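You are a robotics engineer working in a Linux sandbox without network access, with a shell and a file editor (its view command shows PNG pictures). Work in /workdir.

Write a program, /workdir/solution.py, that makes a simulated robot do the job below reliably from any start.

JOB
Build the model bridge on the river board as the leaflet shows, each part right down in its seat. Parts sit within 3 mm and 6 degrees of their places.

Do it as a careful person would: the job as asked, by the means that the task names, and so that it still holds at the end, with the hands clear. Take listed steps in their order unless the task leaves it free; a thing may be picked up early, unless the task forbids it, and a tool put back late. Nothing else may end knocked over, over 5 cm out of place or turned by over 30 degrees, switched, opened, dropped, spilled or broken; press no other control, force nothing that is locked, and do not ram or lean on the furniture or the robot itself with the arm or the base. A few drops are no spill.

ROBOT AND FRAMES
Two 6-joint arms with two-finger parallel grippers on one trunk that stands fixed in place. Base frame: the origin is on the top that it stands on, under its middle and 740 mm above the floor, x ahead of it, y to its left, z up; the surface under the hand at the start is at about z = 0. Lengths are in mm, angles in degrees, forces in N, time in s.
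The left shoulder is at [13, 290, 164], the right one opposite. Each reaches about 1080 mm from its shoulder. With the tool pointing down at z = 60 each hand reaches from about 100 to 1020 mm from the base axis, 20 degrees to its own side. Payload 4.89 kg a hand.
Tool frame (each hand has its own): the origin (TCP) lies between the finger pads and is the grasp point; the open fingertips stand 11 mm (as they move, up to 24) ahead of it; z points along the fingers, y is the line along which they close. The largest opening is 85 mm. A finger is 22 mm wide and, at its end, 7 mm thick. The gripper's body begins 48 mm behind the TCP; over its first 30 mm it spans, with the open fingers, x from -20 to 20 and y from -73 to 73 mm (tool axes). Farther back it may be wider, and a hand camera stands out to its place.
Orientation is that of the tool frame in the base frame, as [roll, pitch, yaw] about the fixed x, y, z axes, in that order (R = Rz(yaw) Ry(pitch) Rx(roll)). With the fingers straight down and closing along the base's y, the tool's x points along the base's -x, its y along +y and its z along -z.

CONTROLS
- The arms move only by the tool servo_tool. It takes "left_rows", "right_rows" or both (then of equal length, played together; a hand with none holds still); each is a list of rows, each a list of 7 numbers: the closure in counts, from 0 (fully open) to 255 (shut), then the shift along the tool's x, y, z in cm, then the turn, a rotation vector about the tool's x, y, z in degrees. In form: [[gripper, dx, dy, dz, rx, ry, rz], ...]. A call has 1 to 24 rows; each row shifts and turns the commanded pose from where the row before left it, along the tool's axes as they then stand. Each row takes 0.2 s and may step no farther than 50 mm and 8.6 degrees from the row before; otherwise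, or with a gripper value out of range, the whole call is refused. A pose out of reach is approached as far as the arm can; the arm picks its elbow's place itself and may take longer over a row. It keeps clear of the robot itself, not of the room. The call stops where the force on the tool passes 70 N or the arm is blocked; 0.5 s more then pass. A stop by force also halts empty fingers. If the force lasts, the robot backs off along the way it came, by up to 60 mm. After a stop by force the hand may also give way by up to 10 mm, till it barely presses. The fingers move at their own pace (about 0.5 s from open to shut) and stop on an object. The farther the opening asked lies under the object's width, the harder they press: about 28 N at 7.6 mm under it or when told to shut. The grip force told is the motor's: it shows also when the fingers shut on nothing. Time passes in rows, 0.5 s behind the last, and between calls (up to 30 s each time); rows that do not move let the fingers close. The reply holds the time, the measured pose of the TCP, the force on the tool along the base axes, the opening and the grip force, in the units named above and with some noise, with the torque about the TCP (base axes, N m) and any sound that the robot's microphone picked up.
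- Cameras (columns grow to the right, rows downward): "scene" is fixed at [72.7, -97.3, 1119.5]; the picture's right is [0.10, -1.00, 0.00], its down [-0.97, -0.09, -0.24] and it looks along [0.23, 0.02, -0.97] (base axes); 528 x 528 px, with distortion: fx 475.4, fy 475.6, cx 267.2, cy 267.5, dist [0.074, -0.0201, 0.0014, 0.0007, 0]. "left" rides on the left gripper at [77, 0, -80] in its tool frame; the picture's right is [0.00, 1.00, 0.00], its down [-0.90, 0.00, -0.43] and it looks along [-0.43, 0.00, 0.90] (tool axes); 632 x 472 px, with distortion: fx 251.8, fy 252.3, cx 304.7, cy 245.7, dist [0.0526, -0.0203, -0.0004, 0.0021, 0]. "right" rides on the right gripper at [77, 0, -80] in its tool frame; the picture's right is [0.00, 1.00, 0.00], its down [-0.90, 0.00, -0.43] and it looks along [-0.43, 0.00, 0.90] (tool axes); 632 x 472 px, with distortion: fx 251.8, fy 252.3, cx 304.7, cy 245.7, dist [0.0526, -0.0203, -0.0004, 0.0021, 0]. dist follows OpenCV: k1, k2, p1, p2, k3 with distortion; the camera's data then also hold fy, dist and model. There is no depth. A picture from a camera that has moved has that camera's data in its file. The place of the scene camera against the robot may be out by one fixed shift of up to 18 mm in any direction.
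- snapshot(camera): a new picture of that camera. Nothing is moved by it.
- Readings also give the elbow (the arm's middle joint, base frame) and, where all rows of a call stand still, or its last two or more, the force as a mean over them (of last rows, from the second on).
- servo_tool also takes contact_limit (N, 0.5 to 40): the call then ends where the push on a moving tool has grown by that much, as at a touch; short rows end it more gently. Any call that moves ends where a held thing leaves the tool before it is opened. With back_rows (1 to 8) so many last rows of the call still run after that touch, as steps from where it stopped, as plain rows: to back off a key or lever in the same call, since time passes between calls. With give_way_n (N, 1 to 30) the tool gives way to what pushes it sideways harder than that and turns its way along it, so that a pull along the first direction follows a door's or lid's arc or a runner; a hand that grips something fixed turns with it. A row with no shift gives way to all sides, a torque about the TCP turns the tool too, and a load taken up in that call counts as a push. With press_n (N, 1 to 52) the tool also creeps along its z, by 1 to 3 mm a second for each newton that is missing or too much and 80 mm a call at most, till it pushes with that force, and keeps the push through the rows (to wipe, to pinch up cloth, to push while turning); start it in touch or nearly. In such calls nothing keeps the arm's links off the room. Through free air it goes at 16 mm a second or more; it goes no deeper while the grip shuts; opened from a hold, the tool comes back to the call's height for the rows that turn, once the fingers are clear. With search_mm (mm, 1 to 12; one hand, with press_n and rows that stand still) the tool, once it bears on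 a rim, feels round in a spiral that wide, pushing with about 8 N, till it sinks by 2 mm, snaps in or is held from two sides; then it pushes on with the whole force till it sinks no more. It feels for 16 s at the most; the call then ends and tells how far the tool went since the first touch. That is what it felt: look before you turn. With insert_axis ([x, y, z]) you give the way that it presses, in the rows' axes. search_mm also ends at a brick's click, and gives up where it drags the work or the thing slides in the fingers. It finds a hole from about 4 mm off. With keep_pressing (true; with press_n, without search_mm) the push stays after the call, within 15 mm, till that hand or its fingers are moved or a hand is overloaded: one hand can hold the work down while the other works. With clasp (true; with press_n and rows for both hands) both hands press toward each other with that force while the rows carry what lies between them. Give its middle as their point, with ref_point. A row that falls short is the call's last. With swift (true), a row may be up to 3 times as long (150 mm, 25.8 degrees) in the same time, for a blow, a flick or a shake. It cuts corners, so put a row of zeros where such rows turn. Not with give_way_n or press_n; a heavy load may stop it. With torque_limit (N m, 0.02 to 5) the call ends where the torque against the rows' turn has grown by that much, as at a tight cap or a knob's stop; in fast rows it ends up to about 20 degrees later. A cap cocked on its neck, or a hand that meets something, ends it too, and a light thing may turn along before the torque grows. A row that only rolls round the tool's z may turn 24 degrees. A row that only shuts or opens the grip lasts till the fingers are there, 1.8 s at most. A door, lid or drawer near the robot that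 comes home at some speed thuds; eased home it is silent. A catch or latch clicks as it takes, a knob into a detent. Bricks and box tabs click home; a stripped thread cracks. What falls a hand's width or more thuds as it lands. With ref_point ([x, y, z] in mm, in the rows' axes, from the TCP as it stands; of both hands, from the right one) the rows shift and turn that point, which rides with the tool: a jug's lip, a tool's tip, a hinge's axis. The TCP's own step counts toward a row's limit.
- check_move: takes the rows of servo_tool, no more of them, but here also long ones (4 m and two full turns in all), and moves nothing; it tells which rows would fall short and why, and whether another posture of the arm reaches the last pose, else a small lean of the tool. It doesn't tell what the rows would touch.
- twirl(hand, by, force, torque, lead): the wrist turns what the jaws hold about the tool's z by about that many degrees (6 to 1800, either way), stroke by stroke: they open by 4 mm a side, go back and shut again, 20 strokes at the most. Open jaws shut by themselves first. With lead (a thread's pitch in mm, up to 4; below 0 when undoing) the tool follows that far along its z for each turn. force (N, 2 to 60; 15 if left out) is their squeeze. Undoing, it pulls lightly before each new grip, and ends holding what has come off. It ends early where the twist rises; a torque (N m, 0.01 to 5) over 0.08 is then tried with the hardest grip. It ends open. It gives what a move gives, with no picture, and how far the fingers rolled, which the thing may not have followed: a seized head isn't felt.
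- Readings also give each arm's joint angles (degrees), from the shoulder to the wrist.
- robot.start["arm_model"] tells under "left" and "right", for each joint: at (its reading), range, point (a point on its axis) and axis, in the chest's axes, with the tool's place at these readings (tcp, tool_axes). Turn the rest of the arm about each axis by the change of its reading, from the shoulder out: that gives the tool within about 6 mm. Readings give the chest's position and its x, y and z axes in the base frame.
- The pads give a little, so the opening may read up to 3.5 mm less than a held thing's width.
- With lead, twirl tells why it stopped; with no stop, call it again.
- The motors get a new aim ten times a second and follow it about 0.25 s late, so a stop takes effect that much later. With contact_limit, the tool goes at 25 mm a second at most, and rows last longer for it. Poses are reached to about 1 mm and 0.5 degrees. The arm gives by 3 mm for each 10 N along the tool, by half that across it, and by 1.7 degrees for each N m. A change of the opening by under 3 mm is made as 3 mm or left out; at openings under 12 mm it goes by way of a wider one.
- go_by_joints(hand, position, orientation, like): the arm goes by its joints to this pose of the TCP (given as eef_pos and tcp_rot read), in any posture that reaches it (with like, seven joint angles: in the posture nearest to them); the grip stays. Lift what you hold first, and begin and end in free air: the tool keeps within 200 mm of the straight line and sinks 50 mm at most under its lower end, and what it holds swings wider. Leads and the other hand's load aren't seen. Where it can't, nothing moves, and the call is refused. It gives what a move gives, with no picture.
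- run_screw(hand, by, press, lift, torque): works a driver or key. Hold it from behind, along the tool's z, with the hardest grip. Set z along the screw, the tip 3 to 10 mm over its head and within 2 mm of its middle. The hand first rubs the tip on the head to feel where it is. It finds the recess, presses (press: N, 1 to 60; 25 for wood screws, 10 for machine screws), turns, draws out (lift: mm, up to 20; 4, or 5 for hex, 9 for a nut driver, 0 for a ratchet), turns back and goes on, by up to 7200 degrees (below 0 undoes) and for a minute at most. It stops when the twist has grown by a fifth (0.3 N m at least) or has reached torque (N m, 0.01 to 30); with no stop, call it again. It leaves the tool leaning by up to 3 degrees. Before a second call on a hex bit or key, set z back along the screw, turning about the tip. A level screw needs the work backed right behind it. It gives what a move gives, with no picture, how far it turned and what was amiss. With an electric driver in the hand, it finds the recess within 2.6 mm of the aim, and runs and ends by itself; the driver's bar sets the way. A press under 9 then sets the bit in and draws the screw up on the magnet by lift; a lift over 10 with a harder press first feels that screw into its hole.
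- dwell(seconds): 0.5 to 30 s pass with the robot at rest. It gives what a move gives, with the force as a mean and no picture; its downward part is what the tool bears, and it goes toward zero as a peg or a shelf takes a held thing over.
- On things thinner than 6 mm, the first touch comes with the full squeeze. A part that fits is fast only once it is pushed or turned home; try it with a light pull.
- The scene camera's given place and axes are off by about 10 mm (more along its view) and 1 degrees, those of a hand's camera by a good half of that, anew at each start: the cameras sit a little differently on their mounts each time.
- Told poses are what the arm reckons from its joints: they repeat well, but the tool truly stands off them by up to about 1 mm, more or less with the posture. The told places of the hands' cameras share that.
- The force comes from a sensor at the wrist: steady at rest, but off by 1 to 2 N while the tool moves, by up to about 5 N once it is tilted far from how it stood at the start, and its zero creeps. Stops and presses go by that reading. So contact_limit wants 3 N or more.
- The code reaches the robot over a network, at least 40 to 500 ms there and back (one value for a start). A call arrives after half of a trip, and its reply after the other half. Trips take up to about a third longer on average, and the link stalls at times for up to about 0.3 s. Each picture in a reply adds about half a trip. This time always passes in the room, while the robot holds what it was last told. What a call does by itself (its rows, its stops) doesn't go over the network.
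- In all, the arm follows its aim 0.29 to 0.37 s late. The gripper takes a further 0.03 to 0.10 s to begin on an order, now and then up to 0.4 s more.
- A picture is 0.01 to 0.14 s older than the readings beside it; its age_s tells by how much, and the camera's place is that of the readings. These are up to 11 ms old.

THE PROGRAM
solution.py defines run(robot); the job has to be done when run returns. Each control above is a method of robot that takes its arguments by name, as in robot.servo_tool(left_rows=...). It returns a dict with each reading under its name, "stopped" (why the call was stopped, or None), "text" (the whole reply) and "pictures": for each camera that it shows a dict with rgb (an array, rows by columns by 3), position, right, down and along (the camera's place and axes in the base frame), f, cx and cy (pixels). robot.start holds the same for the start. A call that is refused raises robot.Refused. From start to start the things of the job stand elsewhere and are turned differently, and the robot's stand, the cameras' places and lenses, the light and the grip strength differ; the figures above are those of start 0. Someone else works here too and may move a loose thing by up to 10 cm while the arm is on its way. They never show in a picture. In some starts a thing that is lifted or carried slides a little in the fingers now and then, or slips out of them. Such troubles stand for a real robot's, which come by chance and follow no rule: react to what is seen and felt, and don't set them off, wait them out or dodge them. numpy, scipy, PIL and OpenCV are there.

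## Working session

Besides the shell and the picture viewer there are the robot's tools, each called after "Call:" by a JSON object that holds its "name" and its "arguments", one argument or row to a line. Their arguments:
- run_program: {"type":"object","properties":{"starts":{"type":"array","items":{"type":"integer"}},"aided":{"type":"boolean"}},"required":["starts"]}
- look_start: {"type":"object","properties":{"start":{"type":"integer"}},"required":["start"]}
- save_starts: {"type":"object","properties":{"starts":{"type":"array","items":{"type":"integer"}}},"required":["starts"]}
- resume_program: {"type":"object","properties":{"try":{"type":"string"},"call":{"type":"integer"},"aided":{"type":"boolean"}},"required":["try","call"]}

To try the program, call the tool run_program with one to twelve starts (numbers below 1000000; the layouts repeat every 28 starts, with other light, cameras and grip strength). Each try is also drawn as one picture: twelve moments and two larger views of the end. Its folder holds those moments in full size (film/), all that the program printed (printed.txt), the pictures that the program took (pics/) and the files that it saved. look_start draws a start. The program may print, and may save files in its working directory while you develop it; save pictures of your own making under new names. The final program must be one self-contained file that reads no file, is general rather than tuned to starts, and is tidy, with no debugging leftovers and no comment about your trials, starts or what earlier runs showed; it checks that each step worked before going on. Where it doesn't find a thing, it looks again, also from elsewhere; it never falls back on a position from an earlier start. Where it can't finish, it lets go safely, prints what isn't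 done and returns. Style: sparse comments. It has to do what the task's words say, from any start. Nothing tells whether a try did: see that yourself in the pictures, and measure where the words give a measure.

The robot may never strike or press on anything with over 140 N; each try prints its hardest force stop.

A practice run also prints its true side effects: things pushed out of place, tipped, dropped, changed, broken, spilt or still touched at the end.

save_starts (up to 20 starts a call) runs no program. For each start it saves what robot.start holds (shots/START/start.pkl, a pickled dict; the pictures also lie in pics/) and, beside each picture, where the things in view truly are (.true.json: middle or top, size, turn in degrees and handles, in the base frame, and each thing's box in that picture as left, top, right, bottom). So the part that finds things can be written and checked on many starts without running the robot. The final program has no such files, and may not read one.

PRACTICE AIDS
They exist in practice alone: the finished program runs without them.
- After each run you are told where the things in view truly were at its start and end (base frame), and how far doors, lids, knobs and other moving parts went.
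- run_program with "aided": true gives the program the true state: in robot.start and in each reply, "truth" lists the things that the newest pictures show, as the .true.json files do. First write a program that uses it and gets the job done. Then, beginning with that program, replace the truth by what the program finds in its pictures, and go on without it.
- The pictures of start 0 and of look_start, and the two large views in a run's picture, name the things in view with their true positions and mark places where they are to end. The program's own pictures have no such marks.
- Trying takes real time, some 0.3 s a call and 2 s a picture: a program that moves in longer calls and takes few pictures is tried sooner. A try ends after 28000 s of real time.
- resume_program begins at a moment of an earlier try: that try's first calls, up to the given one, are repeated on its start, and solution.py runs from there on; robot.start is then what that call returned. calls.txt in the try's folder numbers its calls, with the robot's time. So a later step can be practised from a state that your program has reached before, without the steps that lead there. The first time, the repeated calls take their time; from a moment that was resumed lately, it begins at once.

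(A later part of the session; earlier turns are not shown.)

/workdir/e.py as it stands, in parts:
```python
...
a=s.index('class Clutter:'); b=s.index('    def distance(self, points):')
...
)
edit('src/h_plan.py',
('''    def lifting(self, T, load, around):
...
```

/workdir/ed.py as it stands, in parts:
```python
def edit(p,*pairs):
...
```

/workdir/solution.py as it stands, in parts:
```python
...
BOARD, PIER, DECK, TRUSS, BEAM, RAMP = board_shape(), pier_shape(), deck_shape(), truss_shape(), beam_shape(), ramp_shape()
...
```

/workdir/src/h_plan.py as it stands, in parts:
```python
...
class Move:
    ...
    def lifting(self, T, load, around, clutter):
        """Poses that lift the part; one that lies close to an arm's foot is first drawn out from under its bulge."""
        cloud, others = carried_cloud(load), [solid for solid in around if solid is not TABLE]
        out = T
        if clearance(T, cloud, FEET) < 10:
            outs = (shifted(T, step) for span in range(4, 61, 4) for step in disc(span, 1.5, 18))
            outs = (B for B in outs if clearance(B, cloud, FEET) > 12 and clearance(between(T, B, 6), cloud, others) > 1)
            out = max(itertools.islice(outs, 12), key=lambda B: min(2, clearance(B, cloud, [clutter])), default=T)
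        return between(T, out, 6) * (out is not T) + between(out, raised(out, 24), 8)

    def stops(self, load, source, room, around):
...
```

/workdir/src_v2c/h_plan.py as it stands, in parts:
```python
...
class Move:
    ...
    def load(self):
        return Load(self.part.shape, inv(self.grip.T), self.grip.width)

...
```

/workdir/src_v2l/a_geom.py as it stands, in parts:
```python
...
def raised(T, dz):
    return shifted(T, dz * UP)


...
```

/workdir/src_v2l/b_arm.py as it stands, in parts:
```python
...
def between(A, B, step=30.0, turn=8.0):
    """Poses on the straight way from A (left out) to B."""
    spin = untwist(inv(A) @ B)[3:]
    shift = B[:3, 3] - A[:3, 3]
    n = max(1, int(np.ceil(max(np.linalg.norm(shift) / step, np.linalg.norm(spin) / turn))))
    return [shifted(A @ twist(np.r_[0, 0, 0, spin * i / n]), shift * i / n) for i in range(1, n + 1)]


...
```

View /workdir/m0.png

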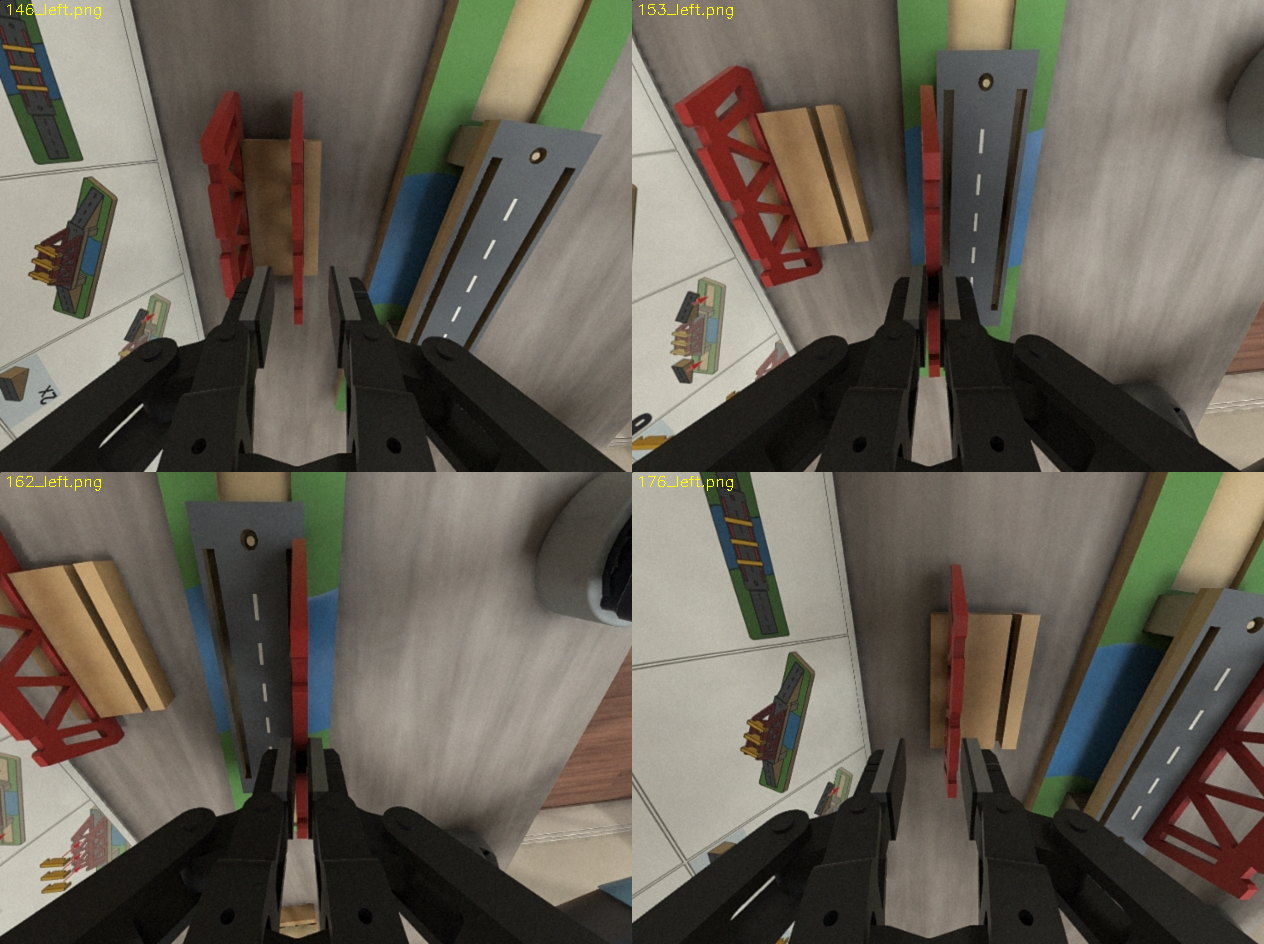

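```bash
cd /workdir && cp -r src src_v2m && python - <<'E'
from ed import edit
edit('src/h_plan.py',
("""        return between(T, out, 6) * (out is not T) + between(out, raised(out, 24), 8)
""","""        # A truss has to clear its slot even if it sags in the fingers.
        return between(T, out, 6) * (out is not T) + between(out, raised(out, 48 if load.shape is TRUSS else 24), 8)
"""))
E
python mk.py final && python -m pyflakes solution.py; grep -n "dev\b\|trace\|REC\|TRIAL\|RESUME\|open(\|pickle" solution.py; cat src/a_geom.py src/b_arm.py
```

```text
2340 lines
"""Builds the model bridge: finds the parts with the hand cameras and seats them in the leaflet's order."""
import bisect
import collections
import contextlib
import copy
import functools
import itertools

import cv2
import numpy as np
from scipy import ndimage
from scipy.optimize import least_squares, linear_sum_assignment
from scipy.spatial import ConvexHull
from scipy.spatial.transform import Rotation

HANDS = ("left", "right")
OTHER = {"left": "right", "right": "left"}
UP = np.array([0.0, 0.0, 1.0])
FINGERS_DOWN = np.diag([-1.0, 1.0, -1.0, 1.0])


# ---------------------------------------------------------------- poses

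def pose(x=0.0, y=0.0, z=0.0, yaw=0.0, pitch=0.0, roll=0.0):
    T = np.eye(4)
    T[:3, :3] = Rotation.from_euler("xyz", [roll, pitch, yaw], degrees=True).as_matrix()
    T[:3, 3] = x, y, z
    return T


def tool(x, y, z, yaw=0.0, tilt=0.0):
    """Fingers down, the camera behind the heading yaw; tilt leans the hand about its closing line."""
    return pose(x, y, z, yaw) @ FINGERS_DOWN @ pose(pitch=tilt)


def twist(v):
    """Pose from a shift (mm) and a rotation vector (degrees)."""
    T = np.eye(4)
    T[:3, :3] = cv2.Rodrigues(np.radians(np.asarray(v[3:6], float)))[0]
    T[:3, 3] = v[:3]
    return T


def twists(shifts, spins):
    T = np.tile(np.eye(4), (len(shifts), 1, 1))
    T[:, :3, :3], T[:, :3, 3] = Rotation.from_rotvec(spins, degrees=True).as_matrix(), shifts
    return T


def untwist(T):
    return np.r_[T[:3, 3], Rotation.from_matrix(T[:3, :3]).as_rotvec(degrees=True)]


def inv(T):
    out = np.eye(4)
    out[:3, :3] = T[:3, :3].T
    out[:3, 3] = -T[:3, :3].T @ T[:3, 3]
    return out


def apply(T, points):
    return np.asarray(points) @ T[:3, :3].T + T[:3, 3]


def shifted(T, by):
    out = T.copy()
    out[:3, 3] += by
    return out


def raised(T, dz):
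    return shifted(T, dz * UP)


def backed(T, distance):
    """A tool's pose, drawn back the steepest way that its pads allow."""
    closing = T[..., :3, 1]
    out = np.array(T)
    out[..., :3, 3] += distance * unit(UP - closing * closing[..., 2:])
    return out


def turned(T, spin, about):
    """A pose turned by a rotation vector about a point, both in the base frame."""
    return pose(*about) @ twist(np.r_[0, 0, 0, spin]) @ pose(*-about) @ T


def swing(a, b):
    """The least turn that takes one direction to another."""
    return unit(np.cross(a, b)) * np.degrees(np.arccos(np.clip(a @ b, -1, 1)))


def heading(T):
    return np.degrees(np.arctan2(T[1, 0], T[0, 0]))


def lean(T):
    return np.degrees(np.arccos(np.clip(T[2, 2], -1, 1)))


def wrap(angle, period=360.0):
    return (angle + period / 2) % period - period / 2


def unit(v):
    return v / np.maximum(np.linalg.norm(v, axis=-1, keepdims=True), 1e-9)


def dot(a, b):
    return np.einsum("...i,...i->...", a, b)


def by_axis(axis, along, across, about, tip):
    """Figures for the shifts and turns of a frame, by whether its axes lie along this direction or across it."""
    on = np.abs(axis) > 0.7
    return np.r_[np.where(on, along, across), np.where(on, about, tip)]


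def box_points(xs, ys, zs):
    return np.array(list(itertools.product(xs, ys, zs)), float)


class Solid:
    """Convex hull of some points, in one colour; a round one shows no creases."""

    def __init__(self, points, colour="any", round_=False):
        hull = ConvexHull(points)
        self.points = np.asarray(points, float)[hull.vertices]
        self.planes = np.unique(hull.equations.round(4) + 0.0, axis=0)
        self.colour, self.round = colour, round_

    def edges(self):
        on = np.abs(self.points @ self.planes[:, :3].T + self.planes[:, 3]) < 0.04
        return [(self.points[i], self.points[j]) for i, j in itertools.combinations(range(len(on)), 2)
                if (on[i] & on[j]).sum() >= 2]

    def moved(self, T):
        out = copy.copy(self)
        out.points = apply(T, self.points)
        normals = self.planes[:, :3] @ T[:3, :3].T
        out.planes = np.c_[normals, self.planes[:, 3] - normals @ T[:3, 3]]
        return out

    def distance(self, points):
        return (points @ self.planes[:, :3].T + self.planes[:, 3]).max(-1)

    def meet(self, eye, rays):
        """How far along each ray from the eye the solid begins (inf: never), and at which face."""
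        rate = rays @ self.planes[:, :3].T
        t = -(self.planes[:, :3] @ eye + self.planes[:, 3]) / np.where(np.abs(rate) < 1e-9, 1e-9, rate)
        entering = np.where(rate < -1e-9, t, -np.inf)
        near, far = entering.max(1), np.where(rate < -1e-9, np.inf, t).min(1)
        return np.where((near < far) & (far > 0), near, np.inf), entering.argmax(1)
# ---------------------------------------------------------------- the robot's own shape

SHOULDER = {"left": np.array([60.0, 420.0, 164.0]), "right": np.array([60.0, -420.0, 164.0])}
SIDE = {"left": -1.0, "right": 1.0}
UPPER, FOREARM, WRIST_OFFSET, WRIST_LINK, TOOL_LENGTH = 425.0, 392.0, 134.0, 100.0, 242.0
LINK_RADII = np.array([64, 60, 50, 55, 38, 40, 40, 40, 40, 24, 20], float)
LINK_PAIRS = [(i, j) for i in (0, 1, 2) for j in range(5, 13)] + [(4, j) for j in range(7, 13)]
# The gaps that are kept between one link and another; the last two links stand for the load.
MARGINS = np.array([[38] * 6 + [30] * 3 + [22, 22, 48, 48]] + [[38] * 10 + [22] * 3] * 4)
MAST = (np.array([[0, 0, 0], [-105, 0, 110], [-5, 0, 110]], float),
        np.array([[0, 0, 20], [55, 0, 110], [-190, 0, 950]], float), np.array([52.0, 27.0, 22.0]))


def segment_gap(a0, a1, b0, b1):
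    u, v, w = a1 - a0, b1 - b0, a0 - b0
    a, b, c, d, e = dot(u, u) + 1e-9, dot(u, v), dot(v, v) + 1e-9, dot(u, w), dot(v, w)
    s = np.clip((b * e - c * d) / np.maximum(a * c - b * b, 1e-9), 0, 1)
    t = np.clip((b * s + e) / c, 0, 1)
    s = np.clip((b * t - d) / a, 0, 1)
    return np.linalg.norm(w + s[..., None] * u - t[..., None] * v, axis=-1)


class Posture:
    """Elbow-up inverse kinematics for a batch of tool poses, with the links and the load as capsules."""

    def __init__(self, hand, poses, load=None):
        T = np.asarray(poses).reshape(-1, 4, 4)
        base, side = SHOULDER[hand], SIDE[hand]
        tx, ty, tz, tcp = (T[:, :3, i] for i in range(4))
        wrist = tcp - TOOL_LENGTH * tz
        d = wrist - base
        span = np.hypot(d[:, 0], d[:, 1])
        pan = np.arctan2(d[:, 1], d[:, 0]) - side * np.arcsin(np.clip(WRIST_OFFSET / span, 0, 1))
        out = np.c_[np.cos(pan), np.sin(pan), 0 * pan]
        left = np.cross(UP, out)
        aside = side * left
        link = unit(np.cross(tz, left))
        knuckle = wrist - WRIST_LINK * link - WRIST_OFFSET * aside
        r, h = dot(knuckle - base, out), knuckle[:, 2] - base[2]
        bend = np.arccos(np.clip((r * r + h * h - UPPER ** 2 - FOREARM ** 2) / (2 * UPPER * FOREARM), -1, 1))
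        lift = np.arctan2(r, h) - np.arctan2(FOREARM * np.sin(bend), UPPER + FOREARM * np.cos(bend))
        upper = np.sin(lift)[:, None] * out + np.cos(lift)[:, None] * UP
        elbow = base + UPPER * upper
        self.pan, self.lift, self.bend = np.degrees([pan, lift, bend])
        self.roll = np.degrees(np.arctan2(dot(np.cross(link, tx), tz), -dot(link, tx)))
        self.reserve = UPPER + FOREARM - 3 - np.hypot(r, h)
        self.within = ((span > WRIST_OFFSET + 25) & (np.abs(self.pan) < 165) & (self.lift > -90) & (self.lift < 108)
                       & (self.bend < 162) & (np.abs(self.roll) < 171))
        ends = [(base * [1, 1, 0] + 0 * d, base + 20 * UP + 0 * d),
                (base + 38 * aside, base + 158 * aside),
                (base + 138 * aside, base + 138 * aside + 400 * upper),
                (elbow + 27 * aside, elbow + 147 * aside),
                (elbow + 7 * aside, knuckle + 7 * aside),
                (knuckle - 13 * aside, knuckle + 127 * aside),
                (wrist - 110 * link, wrist + 10 * link),
                (wrist - 20 * tz, wrist + 60 * tz),
                (wrist + 60 * tz, tcp - 85 * tz),
                (tcp - 35 * tz - 48 * ty, tcp - 35 * tz + 48 * ty),
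                (tcp - 100 * tz + 40 * tx, tcp - 92 * tz + 82 * tx)]
        self.hand, self.radii = hand, LINK_RADII
        if load:
            order, half = np.argsort(load.shape.size), np.diag(load.shape.size - load.shape.size.min()) / 2
            for side in (half[order[1]], -half[order[1]]):
                ends.append([tcp + T[:, :3, :3] @ apply(load.T, load.shape.middle + side + s * half[order[2]]) for s in (1, -1)])
            self.radii = np.r_[LINK_RADII, [load.shape.size.min() / 2] * 2]
        self.a, self.b = (np.stack(e, 1) for e in zip(*ends))

    def gaps_to(self, a, b, radii):
        gaps = segment_gap(self.a[:, :, None], self.b[:, :, None], a, b) - self.radii[:, None] - radii
        return gaps.min((1, 2))

    def slack(self):
        """For each pose, the room to spare before the arm would refuse it for its joints, itself, the mast or the other arm's foot."""
        i, j = np.array([pair for pair in LINK_PAIRS if pair[1] < len(self.radii)]).T
        own = segment_gap(self.a[:, i], self.b[:, i], self.a[:, j], self.b[:, j]) - self.radii[i] - self.radii[j]
        foot = SHOULDER[OTHER[self.hand]]
        across = segment_gap(self.a, self.b, foot * [1, 1, 0], foot + 20 * UP) - self.radii - LINK_RADII[0]
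        gaps = np.c_[own - MARGINS[i, j], across - MARGINS[0, :len(self.radii)], self.gaps_to(*MAST) - 16, self.reserve / 2]
        return np.where(self.within, gaps.min(1), -99.0)

    def slack_to(self, other):
        return self.gaps_to(other.a[:, None], other.b[:, None], other.radii) - 24


def fingertip(gap):
    return float(np.interp(gap, [0, 18, 32, 45, 65, 85], [24.1, 24.2, 23.4, 21.8, 17.4, 10.9]))


def gripper_pieces(gap):
    """Corner points of the two fingers, their linkages and the palm, in the tool frame."""
    tip, half, pieces = fingertip(gap), gap / 2, []
    for s in (1, -1):
        pieces.append(np.r_[box_points((-11, 11), (s * half, s * (half + 7)), (tip, tip - 38)),
                            box_points((-8, 8), (s * (half + 13),), (tip - 20, tip - 38))])
        pieces.append(np.r_[box_points((-13.5, 13.5), (s * (half + 1), s * (half + 19)), (tip - 38, tip - 50)),
                            box_points((-13.5, 13.5), (s * (0.6 * half + 47),), (0.6 * tip - 55, 0.6 * tip - 72)),
                            box_points((-19.5, 19.5), (s * half, s * (half + 14)), (tip - 50,)),
                            box_points((-19.5, 19.5), (s * 6, s * 30), (-75, -82))])
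    pieces.append(np.r_[box_points((-20, 20), (-36, 36), (-62, -140)), box_points((-37, 37), (-18, 18), (-64, -140))])
    return pieces


def surface_points(corners, step):
    points = []
    for a, b, c in corners[ConvexHull(corners).simplices]:
        n = int(max(np.linalg.norm(b - a), np.linalg.norm(c - a), np.linalg.norm(c - b)) / step * 1.5) + 1
        points += [a + (b - a) * i / n + (c - a) * j / n for i in range(n + 1) for j in range(n + 1 - i)]
    points = np.array(points)
    return np.r_[corners, points[np.unique(np.round(points / step), axis=0, return_index=True)[1]]]


@functools.cache
def hand_cloud(gap):
    pieces = gripper_pieces(gap) + [box_points((58, 98), (-24, 24), (-70, -112)), box_points((30, 70), (-12, 12), (-92, -125))]
    return np.vstack([surface_points(p, 4.0 if i in (0, 2) else 8.0) for i, p in enumerate(pieces)])


def clearance(poses, cloud, solids):
    """Least distance between the cloud, carried through the poses, and the solids."""
    poses = np.asarray(poses).reshape(-1, 4, 4)
    points = (cloud @ poses[:, :3, :3].transpose(0, 2, 1) + poses[:, None, :3, 3])
    low, high, least = points.min(1), points.max(1), 40.0
    for solid in solids:
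        near = ((low < solid.points.max(0) + least) & (high > solid.points.min(0) - least)).all(1)
        if near.any():
            least = min(least, solid.distance(points[near].reshape(-1, 3)).min())
    return least


def link_clearance(posture, solids):
    """For each pose, the distance of the links from the solids; shoulder and hand are surer of their places than the rest."""
    t = np.linspace(0, 1, 9)[:, None, None, None]
    points = posture.a[:, 1:9] * (1 - t) + posture.b[:, 1:9] * t
    radii = np.broadcast_to(LINK_RADII[1:9] - [10, 0, 0, 0, 0, 0, 0, 10], points.shape[:3])
    gaps, low = np.full(radii.shape, 40.0), points[..., 2] - radii - 40
    for solid in solids:
        near = low < solid.points[:, 2].max()
        gaps[near] = np.minimum(gaps[near], solid.distance(points[near]) - radii[near])
    return gaps.min((0, 2))


def between(A, B, step=30.0, turn=8.0):
    """Poses on the straight way from A (left out) to B."""
    spin = untwist(inv(A) @ B)[3:]
    shift = B[:3, 3] - A[:3, 3]
    n = max(1, int(np.ceil(max(np.linalg.norm(shift) / step, np.linalg.norm(spin) / turn))))
    return [shifted(A @ twist(np.r_[0, 0, 0, spin * i / n]), shift * i / n) for i in range(1, n + 1)]


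def sweep(hand, A, B, arc):
    """Poses from A (left out) to B, straight or round the shoulder, turning the way that the wrist allows."""
    ends = Posture(hand, [A, B])
    yaws, leans = [], []
    for T, guess in zip((A, B), ends.pan + ends.roll):
        spin = swing(-UP, T[:3, 2])
        yaws.append(guess + wrap(heading(twist(np.r_[0, 0, 0, -spin]) @ T @ FINGERS_DOWN) - guess))
        leans.append(spin @ pose(yaw=yaws[-1])[:3, :3])

    def places(t):
        line = A[:3, 3] * (1 - t) + B[:3, 3] * t
        a, b = (complex(*(T[:2, 3] - SHOULDER[hand][:2])) for T in (A, B))
        z = (abs(a) * (1 - t) + abs(b) * t) * np.exp(1j * (np.angle(a) * (1 - t) + np.angle(b) * t))
        return np.c_[SHOULDER[hand][:2] + np.c_[z.real, z.imag], line[:, 2]] if arc else line

    length = np.linalg.norm(np.diff(places(np.linspace(0, 1, 20)[:, None]), axis=0), axis=1).sum()
    turn = np.hypot(yaws[1] - yaws[0], np.linalg.norm(leans[1] - leans[0]))
    t = np.linspace(0, 1, int(max(length / 44, turn / 8)) + 2)[1:, None]
    headings = twists(places(t), UP * (yaws[0] * (1 - t) + yaws[1] * t))
    return list(headings @ twists(0 * t * UP, leans[0] * (1 - t) + leans[1] * t) @ FINGERS_DOWN)


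def detours(hand, A, B, load, slack):
    """Ways from A to B by two stops drawn at random, for tight corners; the shortest first."""
    def free(a, b):
        return Posture(hand, sweep(hand, a, b, False), load).slack().min() > slack

    rng, line = np.random.default_rng(0), np.array([A] + sweep(hand, A, B, False))
    stops = line[rng.integers(len(line), size=400)] @ twists(np.zeros((400, 3)), rng.normal(0, [14, 14, 30], (400, 3)))
    stops[:, :3, 3] += np.c_[rng.normal(0, 70, (400, 2)), rng.exponential(50, 400)]
    stops = stops[Posture(hand, stops, load).slack() > 4][:160]
    ways = [[A, a, b, B] for a, b in itertools.product([T for T in stops if free(A, T)], [T for T in stops if free(T, B)])]
    ways.sort(key=lambda way: np.linalg.norm(np.diff(way, axis=0)[:, :3] * [100, 100, 100, 1], axis=(1, 2)).sum())
    return (way for way in ways[:400] if free(way[1], way[2]))
python3.13: No module named pyflakes
```

```bash
cd /workdir && cat src/f_grips.py && sed -n 1,240p src/g_room.py
```

```text
# ---------------------------------------------------------------- grips

# Holds for seating a part: heading of the hand, width, height of the fingertips, places along the pads, cost.
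HOLDS = {PIER: [(90, 24, 12, (0,), 0), (0, 56, 12, (0,), 2)],
         DECK: [(0, 58, 2.5, (0, 20, -20, 40, -40), 0)],
         TRUSS: [(0, 6, 44, (0, 21, -21, 40, -40), 0)],
         BEAM: [(90, 10, 4, (0,), 0)],
         RAMP: [(0, 44, 11.5, (14, 26, 38), 0)]}
# Holds from any side: a turn that takes y to the closing line, the width, and points midway between the pads.
ANY_HOLDS = {PIER: [(pose(yaw=90), 24, [(0, y, 17) for y in (0, 14, -14)]), (pose(), 56, [(0, 0, 17)])],
             DECK: [(pose(), 58, [(x, 0, 7) for x in (0, 40, -40, 75, -75)])],
             TRUSS: [(pose(roll=90), 72, [(x, 0, 36) for x in (21, -21, 45, -45)]),
                     (pose(), 6, [(0, 0, 54), (40, 0, 54), (-40, 0, 54), (0, 0, 14), (55, 0, 14), (-55, 0, 14)])],
             BEAM: [(pose(yaw=90), 10, [(0, y, 11) for y in (0, 16, -16)]), (pose(), 62, [(0, 0, 10)]), (pose(roll=90), 20, [(0, 0, 10)])],
             RAMP: [(pose(), 44, [(14, 0, 16), (36, 0, 22), (-14, 0, 11), (-40, 0, 7)]), (pose(roll=90, pitch=-10), 39, [(20, 0, 17.6)])]}
# How a part can be laid on the table, upright first and then by how far it is from that.
LIES = {PIER: [pose(), pose(pitch=90), pose(pitch=-90), pose(roll=90), pose(roll=-90)],
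        DECK: [pose(), pose(pitch=90), pose(pitch=-90), pose(roll=180)],
        TRUSS: [pose(), pose(roll=90), pose(roll=-90)],
        BEAM: [pose(), pose(pitch=90), pose(pitch=-90)],
        RAMP: [pose(), pose(pitch=90), pose(roll=90), pose(roll=-90)]}


class Grip:
    """A way to hold a shape: the tool's pose in the shape's frame, and the width between the pads."""

    def __init__(self, T, width, cost):
        self.T, self.width, self.cost = T, width, cost
        self.tips = apply(T, box_points((-11, 11), (-width / 2 - 7, width / 2 + 7), (fingertip(width),)))


@functools.cache
def grips(shape):
    found = []
    for yaw, width, low, places, cost in HOLDS[shape]:
        for place, flip, tilt in itertools.product(places, (0, 180), (0, 10, -10, 20, -20, 30, -30, 40, -40)):
            z = low + 10 * np.cos(np.radians(tilt)) + 11 * abs(np.sin(np.radians(tilt)))
            T = pose(yaw=yaw) @ tool(place, 0, z, flip, tilt) @ pose(z=10 - fingertip(width))
            if clearance(T, hand_cloud(width + 6), shape.bodies) > 2:
                found.append(Grip(T, width, cost + (abs(place - places[0]) / 18) ** 1.5))
    return found


@functools.cache
def any_grips(shape):
    """Grips from all round, the cheaper the more of the pads bears on the part."""
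    found = []
    for turn, width, points in ANY_HOLDS[shape]:
        pads = box_points((width / 2 - 1.5, 1.5 - width / 2), np.arange(-10, 11, 2), fingertip(width) - np.arange(0.75, 30, 1.5))[:, [1, 0, 2]]
        linkage = hand_cloud(width)[hand_cloud(width)[:, 2] < fingertip(width) - 40]
        offsets = [twist((aside, 0, depth - fingertip(width), 0, 0, 0)) for aside in (0, 4, -4, 8, -8) for depth in (9, 5, 2.2, 0, -2, -4.5)]
        for point, angle in itertools.product(points, range(0, 360, 15)):
            side = pose(*point) @ turn @ pose(pitch=angle)
            for T in side @ np.array(offsets):
                area = 3 * (shape.hull.distance(apply(T, pads)) < 0).reshape(2, -1).sum(1).min()
                if area > 45 and shape.hull.distance(apply(T, linkage)).min() > 1:
                    cost = 200 / area + np.linalg.norm(point - shape.middle) / 60
                    found += [Grip(T, width, cost), Grip(T @ np.diag([-1, -1, 1, 1]), width, cost)]
    return found


def tightness(room, ample):
    return np.where(room > 1.5, 4 * np.maximum(1 - room / ample, 0) ** 2, np.inf)


def stance_costs(hand, tools, solids):
    """For each pose of the tool, how awkward it is for the arm to come down to it."""
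    tilt, span = np.degrees(np.arccos(np.clip(-tools[:, 2, 2], -1, 1))), np.linalg.norm((tools[:, :3, 3] - SHOULDER[hand])[:, :2], axis=1)
    slack = np.min([Posture(hand, backed(tools, distance)).slack() for distance in (-2, 30, 60, 110)], 0)
    costs = tightness(slack, 20) + (tilt / 20) ** 2 + span / 700
    able = costs < np.inf
    costs[able] += tightness(link_clearance(Posture(hand, tools[able]), solids) - 14, 16)
    return costs


def usable(shape, T, holds):
    """The grips that come from above, more or less, and stay off what the shape rests on."""
    floor = shape.lowest(T) + 0.6 - T[2, 3]
    return [g for g in holds if T[2, :3] @ g.T[:3, 2] < -0.56 and (g.tips @ T[2, :3]).min() > floor]


def can_lay(shape, lie, grip):
    return bool(usable(shape, lie, [grip])) and apply(lie @ grip.T, hand_cloud(grip.width))[:, 2].min() > 0.5


def righting_grips(shape, lie):
    """For each direction of the hand, the best grip by which a part that lies so can be laid down a better way."""
    better = [shape.laid(T, 0.0) for T in itertools.takewhile(lambda T: T[2, :3] @ lie[2, :3] < 0.9, LIES[shape])]
    holds = [grip for grip in usable(shape, lie, any_grips(shape)) if any(can_lay(shape, T, grip) for T in better)]
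    return {tuple(grip.T[:3, :3].round(2).ravel()): grip for grip in sorted(holds, key=lambda grip: -grip.cost)}.values()


def descent_room(T, gap, solids):
    return clearance([backed(T, distance) for distance in (3, 12, 25, 45, 70)], hand_cloud(gap), solids)
# ---------------------------------------------------------------- knowing the room

CELLS = box_points(np.arange(-160, 681, 40), np.arange(-960, 961, 40), (0,))
SIGHT, STATION = 520.0, 700.0


class Thing:
    """What stands and moves as one: a loose part, the holder with its trusses, the board with what is built.

    level: the height that it lies square on; with None it is propped up, and views are those that showed how."""

    def __init__(self, shape, T, level=0.0, views=()):
        self.shape, self.T, self.level, self.views = shape, T, level, list(views)

    def resting(self):
        return self.shape.laid(self.T, self.level)


class Part:
    """One member of a thing."""

    def __init__(self, thing, index=0):
        self.thing, self.index, self.shape = thing, index, thing.shape.members[index][0]

    @property
    def T(self):
        return self.thing.T @ self.thing.shape.members[self.index][1]

    @property
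    def middle(self):
        return apply(self.T, self.shape.middle)


class Clutter:
    """Things that are no part of the kit: coloured patches on the table, and the space round them until bare table shows through it."""
    STEP = np.array([12.0, 12.0, 24.0])
    points = np.array([[0.0, -960.0, 4.0], [696.0, 960.0, 148.0]])

    def __init__(self):
        self.voxels = np.stack(np.meshgrid(*map(np.arange, self.points[0], self.points[1] + 1, self.STEP), indexing="ij"), -1)
        self.empty = self.voxels[..., 2] > 110
        self.coloured, self.excused = np.zeros((2, *self.voxels.shape[:2]), bool)
        self.gaps = np.full(self.empty.shape, 99.0)

    def carve(self, view, unexplained, screened, known):
        """Colour next to a known body may be just its glow on the table, so clutter needs a footing farther off."""
        for body in known:
            self.excused |= body.distance(self.voxels[:, :, 0]) < 30
        uv, depth = view.project(self.voxels)
        seen = (depth > 50) & (depth < 600) & (sample(view.free * ~screened, uv) > 0.99)

        def hits(mask):
            mask = cv2.morphologyEx((mask & unexplained).astype(np.uint8), cv2.MORPH_OPEN, np.ones((5, 5)))
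            return sample(cv2.dilate(mask, np.ones((9, 9))), uv) > 0

        a, b = cv2.split(view.chroma)
        vivid, dark, pale = np.hypot(a, b) > 0.17, view.light < -1.2, (np.abs(a - 0.65 * b) > 0.04) | (view.light > 0.45)
        self.coloured |= (seen & hits(vivid & ~dark))[..., 0]
        self.empty |= seen & ~hits(vivid | dark | pale)
        footing = ndimage.binary_opening(self.coloured & ~self.empty[..., 0] & ~self.excused, np.ones((2, 2)))
        filled = ~self.empty & ndimage.binary_dilation(footing, iterations=5)[..., None]
        outside, inside = (ndimage.distance_transform_edt(mask, self.STEP) for mask in (~filled, filled))
        self.gaps = np.where(filled, 4 - inside, outside - 8 if filled.any() else 99.0)

    def distance(self, points):
        inside = np.clip(points, *self.points)
        gaps = ndimage.map_coordinates(self.gaps, np.moveaxis((inside - self.points[0]) / self.STEP, -1, 0), order=1, mode="nearest")
        return gaps + np.linalg.norm(points - inside, axis=-1)


def bodies(things):
    return [body for thing in things for body in moved(thing.shape.bodies, thing.T)]


def solids(things):
    return [solid for thing in things for solid in moved(thing.shape.solids, thing.T)]


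def outline(view, pieces):
    mask = np.zeros(view.free.shape, np.uint8)
    for piece in pieces:
        view.cover(mask, piece.points, 1)
    return cv2.dilate(mask, np.ones((7, 7))) > 0


def convincing(fit, support=0.46):
    """Edges and colours have to agree; glare may wash the colours out, and then the edges must be the clearer."""
    return (fit is not None and fit.seen > 0.6 and fit.colour > 0.1 and fit.support > support
            and fit.support + 0.5 * min(fit.colour, 0.65) > 0.68)


def rough_board_fit(view, guess, least):
    """The board's pose as a camera sees it that may sit well off its told place."""
    fit = Fit([view], BOARD, guess, (10, 10, 10, 1, 1, 3), search=(12, 12, 0, 0, 0, 2))
    fit = Fit([view], BOARD, fit.T, (10, 10, 10, 1, 1, 3), search=(4, 4, 14, 0, 0, 0))
    fit = Fit([view], BOARD, fit.T, (20, 20, 20, 3, 3, 3), search=(4, 4, 4, 0, 0, 0))
    return fit if fit.support > 0.6 and fit.count > least else None


def leaflet_fit(views, T):
    """A leaflet's pose: the white along its foot tells how far aside it stands, its edges tell the rest."""
    offsets = np.arange(-380, 381, 4)
    strip = np.array([[(0.58 * z - 96, y, z) for z in range(4, 40, 6)] for y in offsets])
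    for _ in range(2):
        paper, seen = 0.1, 0.25
        for view in views:
            uv, depth = view.project(apply(T, strip))
            free = sample(view.free, uv) * (depth > 50)
            paper, seen = paper + free * sample(view.likeness[COLOURS.index("paper")], uv) / 250, seen + free
        white = (paper / seen).max(1)
        aside = offsets[np.convolve(white, np.ones(105), "same").argmax()]
        fit = Fit(views, LEAFLET, T @ pose(y=aside), (10, 4, 1, 0.3, 0.3, 5), search=(16, 6, 0, 0, 0, 4))
        T, inside = fit.T, np.abs(offsets - aside) < 210
    fit.colour = white[inside].mean() - white[~inside].mean()
    return fit


def lookouts(hand, camera):
    """High poses of a hand that don't swing the shoulder out ahead, and which cells of the table each of them shows."""
    poses = np.array([tool(x, -SIDE[hand] * y, 325, yaw, tilt) for x, y, yaw, tilt in itertools.product(
        (0, 130, 260, 390), range(0, 781, 130), range(-120, 181, 60), (0, 20))])
    posture = Posture(hand, poses)
    good, shown = (posture.slack() > 10) & (-SIDE[hand] * posture.pan < 70), []
    for T, a, b in zip(poses[good] @ camera, posture.a[good], posture.b[good]):
        x, y, z = apply(inv(T), CELLS).T
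        seen = (np.abs(x) < 1.05 * z) & (y > -0.85 * z) & (y < np.maximum(0.15 * z, np.abs(x) - 0.3 * z))
        seen &= np.sqrt(x * x + y * y + z * z) < SIGHT
        gaps = segment_gap(T[:3, 3], CELLS[seen, None], np.r_[a[:5], MAST[0]], np.r_[b[:5], MAST[1]])
        seen[seen] = (gaps > np.r_[LINK_RADII[:5], MAST[2]] + 20).all(1)
        shown.append(seen)
    return poses[good], np.array(shown, np.float32)


class Room:
    """What is known to stand where."""

    def __init__(self):
        self.site, self.built, self.things, self.rack = None, [], [], RACK
        self.clutter, self.ground = Clutter(), []

    def everything(self):
        return self.things + [self.site] * (self.site is not None)

    def others(self, thing):
        return [t for t in self.everything() if t is not thing]

    def leaflets(self):
        return [t for t in self.things if t.shape is LEAFLET]

    def parts(self, *shapes):
        return [Part(t, i) for t in self.things for i, (member, _) in enumerate(t.shape.members) if member in shapes]

    def open_seats(self, shape):
        return [seat for seat in SEATS[shape] if not any(seat is T for _, T in self.built)]

    def step(self):
        """The shape of the leaflet's first step that is not done yet."""
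        return next((shape for shape in SEATS if self.open_seats(shape)), None)

    def outward(self, place):
        """The signs of the directions in a seat's frame that lead away from the middle of the board."""
        return np.where(place[:3, :3].T @ (place - self.site.T)[:3, 3] > -2, 1, -1)

    def leaning(self, shape, place, share=1.0, aside=0.0, height=0.0):
        """A part's pose on its way into a seat, with this share of its lean, and its low corner so far outward and up."""
        pitch, roll, _ = LEANS.get(shape, (0, 0, 0))
        way = np.sign([pitch, roll, 0]) * self.outward(place)
        corner, tipped = pose(*(way * shape.size / 2)), pose(pitch=share * way[0] * pitch, roll=-share * way[1] * roll)
        return place @ pose(*(way * aside + height * UP)) @ corner @ tipped @ inv(corner)

    def is_near(self, place):
        """Whether a place belongs to this station; what lies farther off is someone else's."""
        return np.linalg.norm(place - self.site.T[:3, 3]) < STATION

    def missing(self, *shapes):
        return any(len(self.parts(shape)) < len(self.open_seats(shape)) for shape in shapes)

    def back(self):
        """Where the wall behind the leaflet begins, if that has been found."""
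        return min((t.T[0, 3] + 115 for t in self.leaflets() if abs(t.T[1, 3] - self.site.T[1, 3]) < 350), default=None)

    def obstacles(self, but=None):
        """Solids to keep clear of, but for one part; until the leaflet is found, all the space where it might stand."""
        x, back = self.site.T[0, 3] if self.site else 0.0, self.back()
        walls = [(back, 2000)] if back else [(max(570, x + 330), 2000), (max(350, x + 130), 270)]
        found = [TABLE] + [block((near, 2000), (-2000, 2000), (0, height), "any") for near, height in walls]
        for thing in self.everything():
            for i, (member, T) in enumerate(thing.shape.members):
                if not but or (thing, i) != (but.thing, but.index):
                    found += moved(member.bodies, thing.T @ T)
        return found

    def add(self, thing):
        self.things.append(thing)
        self.ground += list(apply(thing.T, thing.shape.hull.points))

    def remove(self, part):
        self.things.remove(part.thing)
        rest = [member for i, member in enumerate(part.thing.shape.members) if i != part.index]
        if rest:
            self.rack = joined("rack", rest)
            self.add(Thing(self.rack, part.thing.T))

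    def set_built(self, built):
        self.built, self.site.shape = built, joined("bridge", [(BOARD, pose())] + built, 360)


class Scout:
    """Looks round with the hand cameras and keeps the knowledge of the room up to date."""

    def __init__(self, robot, room, arms):
        self.robot, self.room, self.arms = robot, room, arms
        self.told = {h: inv(arms.measured(h)) @ told_place(robot.start["pictures"][h]) for h in HANDS}
        self.mounts, self.tints = {h: np.eye(4) for h in HANDS}, {h: [] for h in HANDS}
        self.lookouts = {h: lookouts(h, self.told[h]) for h in HANDS}
        self.looks, self.sightings, self.sized_up, self.recent = np.zeros(len(CELLS)), [], [], collections.deque(maxlen=14)

    def hands(self):
        """The hands of which it is known how their cameras sit."""
        return [h for h in HANDS if sum(sighting[0] == h for sighting in self.sightings) >= 3]

    def look(self, hand):
        picture = self.robot.snapshot(camera=hand)["pictures"][hand]
        T, links = self.arms.measured(hand), list(zip(*MAST))
        for h in HANDS:
            posture = Posture(h, self.arms.measured(h))
            links += list(zip(posture.a[0], posture.b[0], LINK_RADII))[:5 if h == hand else None]
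        gripper = [Solid(apply(T, piece)) for piece in gripper_pieces(self.arms.gap(hand))]
        view = View(picture, T @ self.told[hand], self.mounts[hand], self.tints[hand], gripper, links)
        view.hand, view.tool = hand, T
        REC.view(view)  # dev
        return view

    def survey_look(self, hand):
        view = self.look(hand)
        self.recent.append(view)
        uv, depth = view.project(CELLS)
        rays = CELLS - view.T[:3, 3]
        clear = cast(view.T[:3, 3], rays, bodies(t for t in self.room.everything() if t.shape.size[2] > 60))[0] > 0.97
        inside = sample(cv2.erode(view.free, np.ones((41, 41)), borderValue=0), uv) > 0.99
```

```bash
cd /workdir && sed -n 241,480p src/g_room.py
```

```text
        self.looks += inside & clear & (depth > 0) & (np.linalg.norm(rays, axis=1) < SIGHT)
        return view

    def look_further(self, focus, width):
        """Takes a picture from where most can be seen of what has been seen least."""
        want = np.exp(-(np.linalg.norm(CELLS[:, :2] - focus[:2], axis=1) / width) ** 2) * 0.3 ** self.looks
        want[CELLS[:, 0] > (self.room.back() or 570)] = 0
        options = []
        for hand in HANDS:
            poses, shown = self.lookouts[hand]
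            way = np.linalg.norm(poses[:, :3] - self.arms.aim[hand][:3], axis=1) @ [100, 100, 0, 1]
            options += [(cells @ want / (1 + d / 1500), hand, T, cells) for d, T, cells in zip(way, poses, shown)]
        obstacles = self.room.obstacles()
        options = (o for o in sorted(options, key=lambda o: -o[0]) if descent_room(o[2], 85, obstacles) > 20)
        for _, hand, T, cells in itertools.islice(options, 12):
            self.looks += 0.5 * cells
            if self.arms.travel(hand, T):
                trace("lookout", hand, T[:3, 3], heading(T) + 180)  # dev
                return self.survey_look(hand)
        raise Setback("there is no way to a place to look from")

    def look_at(self, hand, places, z, yaw):
        """A picture of one of these places from about this height and heading, if the hand can get there."""
        obstacles = self.room.obstacles()
        poses = (pose(*place[:2], z, yaw + turn) @ tool(77 - (z + 80) * np.tan(np.radians(10 + tilt)), 0, 0, 0, tilt)
                 for turn, place, tilt in itertools.product((0, 25, -25), places, (0, 15)))
        poses = (T for T in poses if Posture(hand, T).slack()[0] > 8 and descent_room(T, 85, obstacles) > 20)
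        if any(self.arms.travel(hand, T) for T in itertools.islice(poses, 3)):
            return self.survey_look(hand)

    def looks_round(self, place, heights):
        """Pictures of a place from several sides, with the nearer hand first."""
        hands = sorted(self.hands(), key=lambda h: np.linalg.norm(place - SHOULDER[h]))
        for z, hand, turn in itertools.product(heights, hands, (0, 70, -70, 130, -130)):
            x, y, _ = place - SHOULDER[hand]
            view = self.look_at(hand, [place], z, np.degrees(np.arctan2(y, x)) + turn)
            if view:
                yield view

    def sight_board(self, view):
        """Adds a view of the bare board to those that tell how the cameras sit."""
        room = self.room
        fit = room.site and rough_board_fit(view, room.site.T, 130)
        if not fit:
            seeds = template(BOARD).seeds(view, view.free > 0)[:3]
            fits = (rough_board_fit(view, T, 190) for seed in seeds for T in template(BOARD).guesses([view], seed))
            fit = next(filter(None, fits), None)
            if not fit:
                trace("no board")  # dev
                return False
            self.sightings, room.site = [], Thing(BOARD, fit.T)
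        self.sightings.append((view.hand, view.told, inv(view.T) @ fit.T, fit.covariance))
        mounts, room.site.T = calibrate(self.sightings, room.site.resting())
        self.mounts.update(mounts)
        for v in self.recent:
            v.T = v.told @ self.mounts[v.hand]
        trace("board", view.hand, fit.count, fit.support, room.site.T[:2, 3], heading(room.site.T), untwist(mounts[view.hand]))  # dev
        return True

    def study_board(self, hand):
        """Looks at the board from several heights and sides."""
        good = 0
        for z, yaw in ((280, 0), (200, 90), (135, 0), (135, -60), (200, -90), (160, 45), (240, -45)):
            board = self.room.site.T
            places = apply(board, box_points((0, 70, -70, 140, -140), (0,), (0,)))
            view = good < 4 and self.look_at(hand, places, z, wrap(heading(board) + 90, 180) + SIDE[hand] * yaw)
            good += bool(view and self.sight_board(view))

    def unexplained(self, view, colour=None):
        """The part of a view that shows no known thing, or none of this colour."""
        known = self.room.everything()
        pieces = [s for s in solids(known) if s.colour in (colour, "any")] + bodies(self.room.leaflets()) if colour else bodies(known)
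        return ~outline(view, pieces) & (view.free > 0)

    def backdrop(self, thing=None):
        return solids(t for t in self.room.others(thing) if t.shape is not LEAFLET)

    def find_leaflets(self, view):
        for seed in template(LEAFLET).seeds(view, self.unexplained(view))[:3]:
            if not any(np.linalg.norm(seed[:2] - t.T[:2, 3]) < 230 for t in self.room.leaflets()):
                views = [v for v in self.recent if sample(v.free, v.project(seed[None])[0])[0] > 0.5][-5:] or [view]
                guesses = template(LEAFLET).guesses(views, seed, np.arange(-15, 16, 5.0))
                fit = strongest(leaflet_fit(self.recent, T) for T in guesses) if guesses else None
                if fit: trace("leaflet", fit.T[:2, 3], fit.support, fit.colour, 0.0)  # dev
                if fit and fit.support > 0.45 and fit.colour > 0.35 and fit.T[0, 3] < 720:
                    self.room.things.append(Thing(LEAFLET, fit.T))

    def in_plain_sight(self, view, thing):
        points = apply(thing.T, (thing.shape.hull.points + thing.shape.middle) / 2)
        uv, depth = view.project(points)
        rays = points - view.T[:3, 3]
        hidden = cast(view.T[:3, 3], rays, bodies(self.room.others(thing)))[0] < 1
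        return ((sample(view.free, uv) > 0.5) & (depth > 30) & ~hidden).mean() > 0.7 and np.linalg.norm(rays[0]) < SIGHT

    def confirm(self, view, thing):
        """Measures a thing's place anew; tells whether it is still about there."""
        shape = thing.shape
        fit = template(shape).refit(thing.views + [view], thing.T, self.backdrop(thing), thing.level)
        there = convincing(template(shape).judged([view], fit), 0.35)
        if not there and thing.level == 0 and lean(thing.T) < 10:
            trace("doubt", shape.name, fit.support, fit.colour, fit.seen, fit.count)  # dev
            fit = template(shape).find([view], thing.T[:3, 3])
            there = convincing(fit)
        if there and shape is DECK and thing.level is not None:
            # Its long edges match just as well when the fit has slid along them.
            fit = strongest(template(shape).refit([view], T, self.backdrop(thing), thing.level) for T in shape.slides(fit.T))
        if there:
            trace("confirm", shape.name, fit.support, fit.colour, fit.seen, fit.count, untwist(inv(thing.T) @ fit.T))  # dev
            thing.T = fit.T
        return there

    def locate(self, view, part):
        """Measures a part's place anew, or drops it if it is gone; a truss may have been pushed along its slot."""
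        room, thing, members = self.room, part.thing, list(part.thing.shape.members)
        if not self.confirm(view, thing):
            room.things.remove(thing)
        elif len(members) > 1:
            around = self.backdrop(thing) + moved(joined("rest", members[:part.index] + members[part.index + 1:]).solids, thing.T)
            fits = (Fit([view], TRUSS, T, (6, 0.7, 0.5, 0.7, 0.3, 0.4), around, (6, 0, 0, 0, 0, 0)) for T in TRUSS.slides(part.T, 0.36))
            fit = max(fits, key=lambda fit: fit.support)
            trace(" slot", fit.support, fit.count, untwist(inv(part.T) @ fit.T))  # dev
            if fit.support < 0.5:
                room.remove(part)
            elif TRUSS.apart(fit.T, part.T) > 3:
                members[part.index] = TRUSS, inv(thing.T) @ fit.T
                thing.shape = room.rack = joined("rack", members)

    def digest(self, view, but=None):
        """Drops the things that a view shows to be gone, and adds the upright ones that are new in it, but for one shape."""
        room = self.room
        for thing in list(room.things):
            if thing.shape is not LEAFLET and self.in_plain_sight(view, thing):
                colour = template(thing.shape).agreement([view], thing.T)[0]
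                if colour < 0.3 and not self.confirm(view, thing) and colour < 0.15:
                    trace("gone", thing.shape.name, thing.T[:2, 3], colour)  # dev
                    room.things.remove(thing)
        racks = [room.rack] * (room.missing(TRUSS) and all(t.shape is not room.rack for t in room.things))
        for shape in racks + [shape for shape in (DECK, RAMP, BEAM, PIER) if room.open_seats(shape) and shape is not but]:
            for seed in filter(room.is_near, template(shape).seeds(view, self.unexplained(view))):
                fit = template(shape).find([view], seed)
                # Half of the deck looks much like a ramp.
                rival = fit and shape is RAMP and room.missing(DECK) and template(DECK).find([view], seed)
                if not fit or not convincing(fit, 0.76 - 0.3 * fit.seen) or rival and rival.support > 0.36:
                    continue
                if clearance(fit.T, np.r_[shape.cloud, [shape.middle]], room.obstacles()) > -3:
                    trace("found", shape.name, fit.T[:2, 3], heading(fit.T), fit.support, fit.colour, fit.seen)  # dev
                    room.add(Thing(shape, fit.T))

    def carve(self, view):
        room = self.room
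        room.clutter.carve(view, self.unexplained(view), outline(view, bodies(room.leaflets())), bodies(room.parts(*SEATS)) + FEET)

    def size_up(self, move):
        """Looks from several sides at clutter that may be in the way of a grip, once for each place; tells whether it did."""
        points = apply(move.pick(), hand_cloud(move.opening))
        gaps = self.room.clutter.distance(points)
        place = points[gaps.argmin()] * [1, 1, 0]
        if gaps.min() > 8 or any(np.linalg.norm(place - old) < 70 for old in self.sized_up):
            return False
        self.sized_up.append(place)
        for view in itertools.islice(self.looks_round(place, (240,)), 3):
            self.carve(view)
        trace("sized up", place, gaps.min(), self.room.clutter.distance(points).min())  # dev
        return True

    def take_in(self, view):
        self.digest(view)
        self.carve(view)

    def explore(self):
        """Finds the board, learns from it how the cameras sit, and looks round for the parts."""
        room = self.room
        for hand in HANDS:
            self.arms.rise(hand, 325)
        if not any(self.sight_board(self.look_further(np.array([220.0, 0.0]), 500)) for _ in range(12)):
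            raise Setback("the river board was not found")
        for _ in range(4):
            self.find_leaflets(self.recent[-1])
            if room.back():
                break
            self.look_further(room.site.T[:3, 3] + [280, 0, 0], 200)
        for hand in HANDS:
            self.study_board(hand)
        if not self.hands():
            raise Setback("the river board was not seen well enough")
        room.things = []
        for action, view in itertools.product((self.find_leaflets, self.digest, self.carve), self.recent):
            action(view)
        for _ in range(10):
            if room.missing(*SEATS):
                view = self.look_further(room.site.T[:3, 3], 450)
                self.find_leaflets(view)
                self.take_in(view)
        # Views are bulky, and later ones need not be kept.
        self.recent = collections.deque(maxlen=0)

    def examine(self, shape, view, seed):
        """Looks closely at a patch of colour; if it is a part of this shape, whichever way up, that is added."""
        room, views = self.room, [view, *itertools.islice(self.looks_round(seed, (180, 250)), 3)]
        guesses = template(shape).tumbled_guesses(views, view.T[:3, 3], seed) + template(shape).guesses(views, seed)
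        guesses += [T for T in room.site.T @ np.array(room.open_seats(shape)) if np.linalg.norm((T[:3, 3] - seed)[:2]) < 120]
        fit = template(shape).find_tumbled(views, guesses, self.backdrop())
        if fit: trace("examined", shape.name, seed, len(views), fit.support, fit.colour, fit.seen, untwist(fit.T))  # dev
        borne = convincing(fit) and clearance(fit.T, shape.cloud, room.obstacles() + FEET) < 6
        if borne and all(np.linalg.norm(apply(fit.T, shape.middle) - part.middle) > 12 for part in room.parts(shape)):
            room.add(Thing(shape, fit.T, fit.level, views[1:] if fit.level is None else ()))

    def hunt(self, shape, place):
        """Looks for missing parts of a shape, first closely round a place and then ever more widely."""
        self.looks[:], tried = 0, []
        wider = (self.look_further(place, width) for width in (150, 200, 300, 300, 450, 450, 450, 600))
        for view in itertools.chain(itertools.islice(self.looks_round(place, (260,)), 2), wider):
            self.digest(view, shape)
            colours = [COLOURS[template(shape).main]] + ["wood"] * (shape in (DECK, RAMP))
            seeds = [seed for colour in colours for seed in template(shape).seeds(view, self.unexplained(view, colour), colour)]
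            seeds = (seed for seed in sorted(seeds, key=lambda seed: np.linalg.norm(seed - place))
                     if self.room.is_near(seed) and all(np.linalg.norm(seed - old) > 35 for old in tried))
            for seed in itertools.islice(seeds, 2):
                if self.room.missing(shape):
                    tried.append(seed)
                    self.examine(shape, view, seed)
            if not self.room.missing(shape):
                return

    def find_board_again(self, hand):
        """Looks from higher up for the board, which has been moved."""
        site, load = self.room.site, self.arms.load[hand]
        self.arms.rise(hand, 300)
        view = self.look(hand)
        if load:
            view.hide(moved(load.shape.solids, view.tool @ load.T))
        fit = template(site.shape).find([view], site.T[:3, 3], heading(site.T) + np.arange(-45, 46, 5.0))
        if fit and fit.support > 0.5:
            site.T = fit.T
        return view
```

```bash
cd /workdir && python - <<'E'
import ast,collections,re,builtins
src=open('solution.py').read(); t=ast.parse(src)
words=collections.Counter(re.findall(r'[A-Za-z_]\w*',src))
defs=[]
for n in ast.walk(t):
    if isinstance(n,(ast.FunctionDef,ast.ClassDef)): defs.append(n.name)
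    if isinstance(n,ast.Import): defs+= [a.asname or a.name for a in n.names]
    if isinstance(n,ast.ImportFrom): defs+= [a.asname or a.name for a in n.names]
    if isinstance(n,ast.Name) and isinstance(n.ctx,ast.Store): defs.append(n.id)
    if isinstance(n,ast.Attribute) and isinstance(n.ctx,ast.Store): defs.append(n.attr)
    if isinstance(n,ast.arg): defs.append(n.arg)
print('once only:',sorted({d for d in defs if words[d]==1}))
loads={n.id for n in ast.walk(t) if isinstance(n,ast.Name) and isinstance(n.ctx,ast.Load)}
print('undefined:',sorted(loads-set(defs)-set(dir(builtins))-{'refusal','setback'}))
# locals stored but never loaded in their function
for f in ast.walk(t):
    if isinstance(f,ast.FunctionDef):
        st={n.id for n in ast.walk(f) if isinstance(n,ast.Name) and isinstance(n.ctx,ast.Store)}|{a.arg for a in f.args.args}
        ld={n.id for n in ast.walk(f) if isinstance(n,ast.Name) and isinstance(n.ctx,ast.Load)}
        if st-ld-{'_','self'}: print(f.name,st-ld-{'_','self'})
attrs_s={n.attr for n in ast.walk(t) if isinstance(n,ast.Attribute) and isinstance(n.ctx,ast.Store)}
attrs_l={n.attr for n in ast.walk(t) if isinstance(n,ast.Attribute) and isinstance(n.ctx,ast.Load)}
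print('attrs never read:',attrs_s-attrs_l)
print(max(map(len,src.splitlines())))
E
grep -n "#" solution.py | grep -v "# -----" | cut -c1-190; cp solution.py final_b.py
```

```text
once only: []
undefined: []
attrs never read: {'uv'}
146
163:# The gaps that are kept between one link and another; the last two links stand for the load.
485:# The leaflet's steps in their order: the seats in the board's frame, how deep they are, and which part forms them.
493:# Parts without a lead-in go in corner first: pitched and rolled by so much, and so far inside the seat's walls.
499:# Log colour ratios (red to green, both to blue), measured from the table's.
503:# Where each colour's pixels lie: across and along the drift of the light's colour, and in brightness.
603:        # The table's tint is the commonest one in front of the robot; the camera's earlier pictures have a say too.
630:        # Shade can be warm enough to hide the little by which the road differs from the table.
672:        # Next to a strong colour, a mix of the channels that is blind to the other side ignores its shading too.
725:        # A seventh unknown lets the whole outline seem a little fatter or thinner than it is.
1032:            # Resting poses scatter about the commanded one, so their running mean tells where that lies.
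1135:# Holds for seating a part: heading of the hand, width, height of the fingertips, places along the pads, cost.
1141:# Holds from any side: a turn that takes y to the closing line, the width, and points midway between the pads.
1148:# How a part can be laid on the table, upright first and then by how far it is from that.
1567:            # Its long edges match just as well when the fit has slid along them.
1600:                # Half of the deck looks much like a ramp.
1651:        # Views are bulky, and later ones need not be kept.
1717:        # A truss has to clear its slot even if it sags in the fingers.
1787:        # On the way up, neither the shut hand nor its load may catch under the bridge.
1956:            # A part is best drawn by its leading end.
1995:# Sideways offsets (along the pads, across them) for one try at a seat after the other.
1997:# How far outward of its seat a part comes to rest on the rim.
2034:        # The pads centre the part and square it up; along them it stays where it stood.
2122:        # Only on a long part does a slight swing show reliably.
2208:                # A try may have turned the part in the fingers and nudged the board.
```

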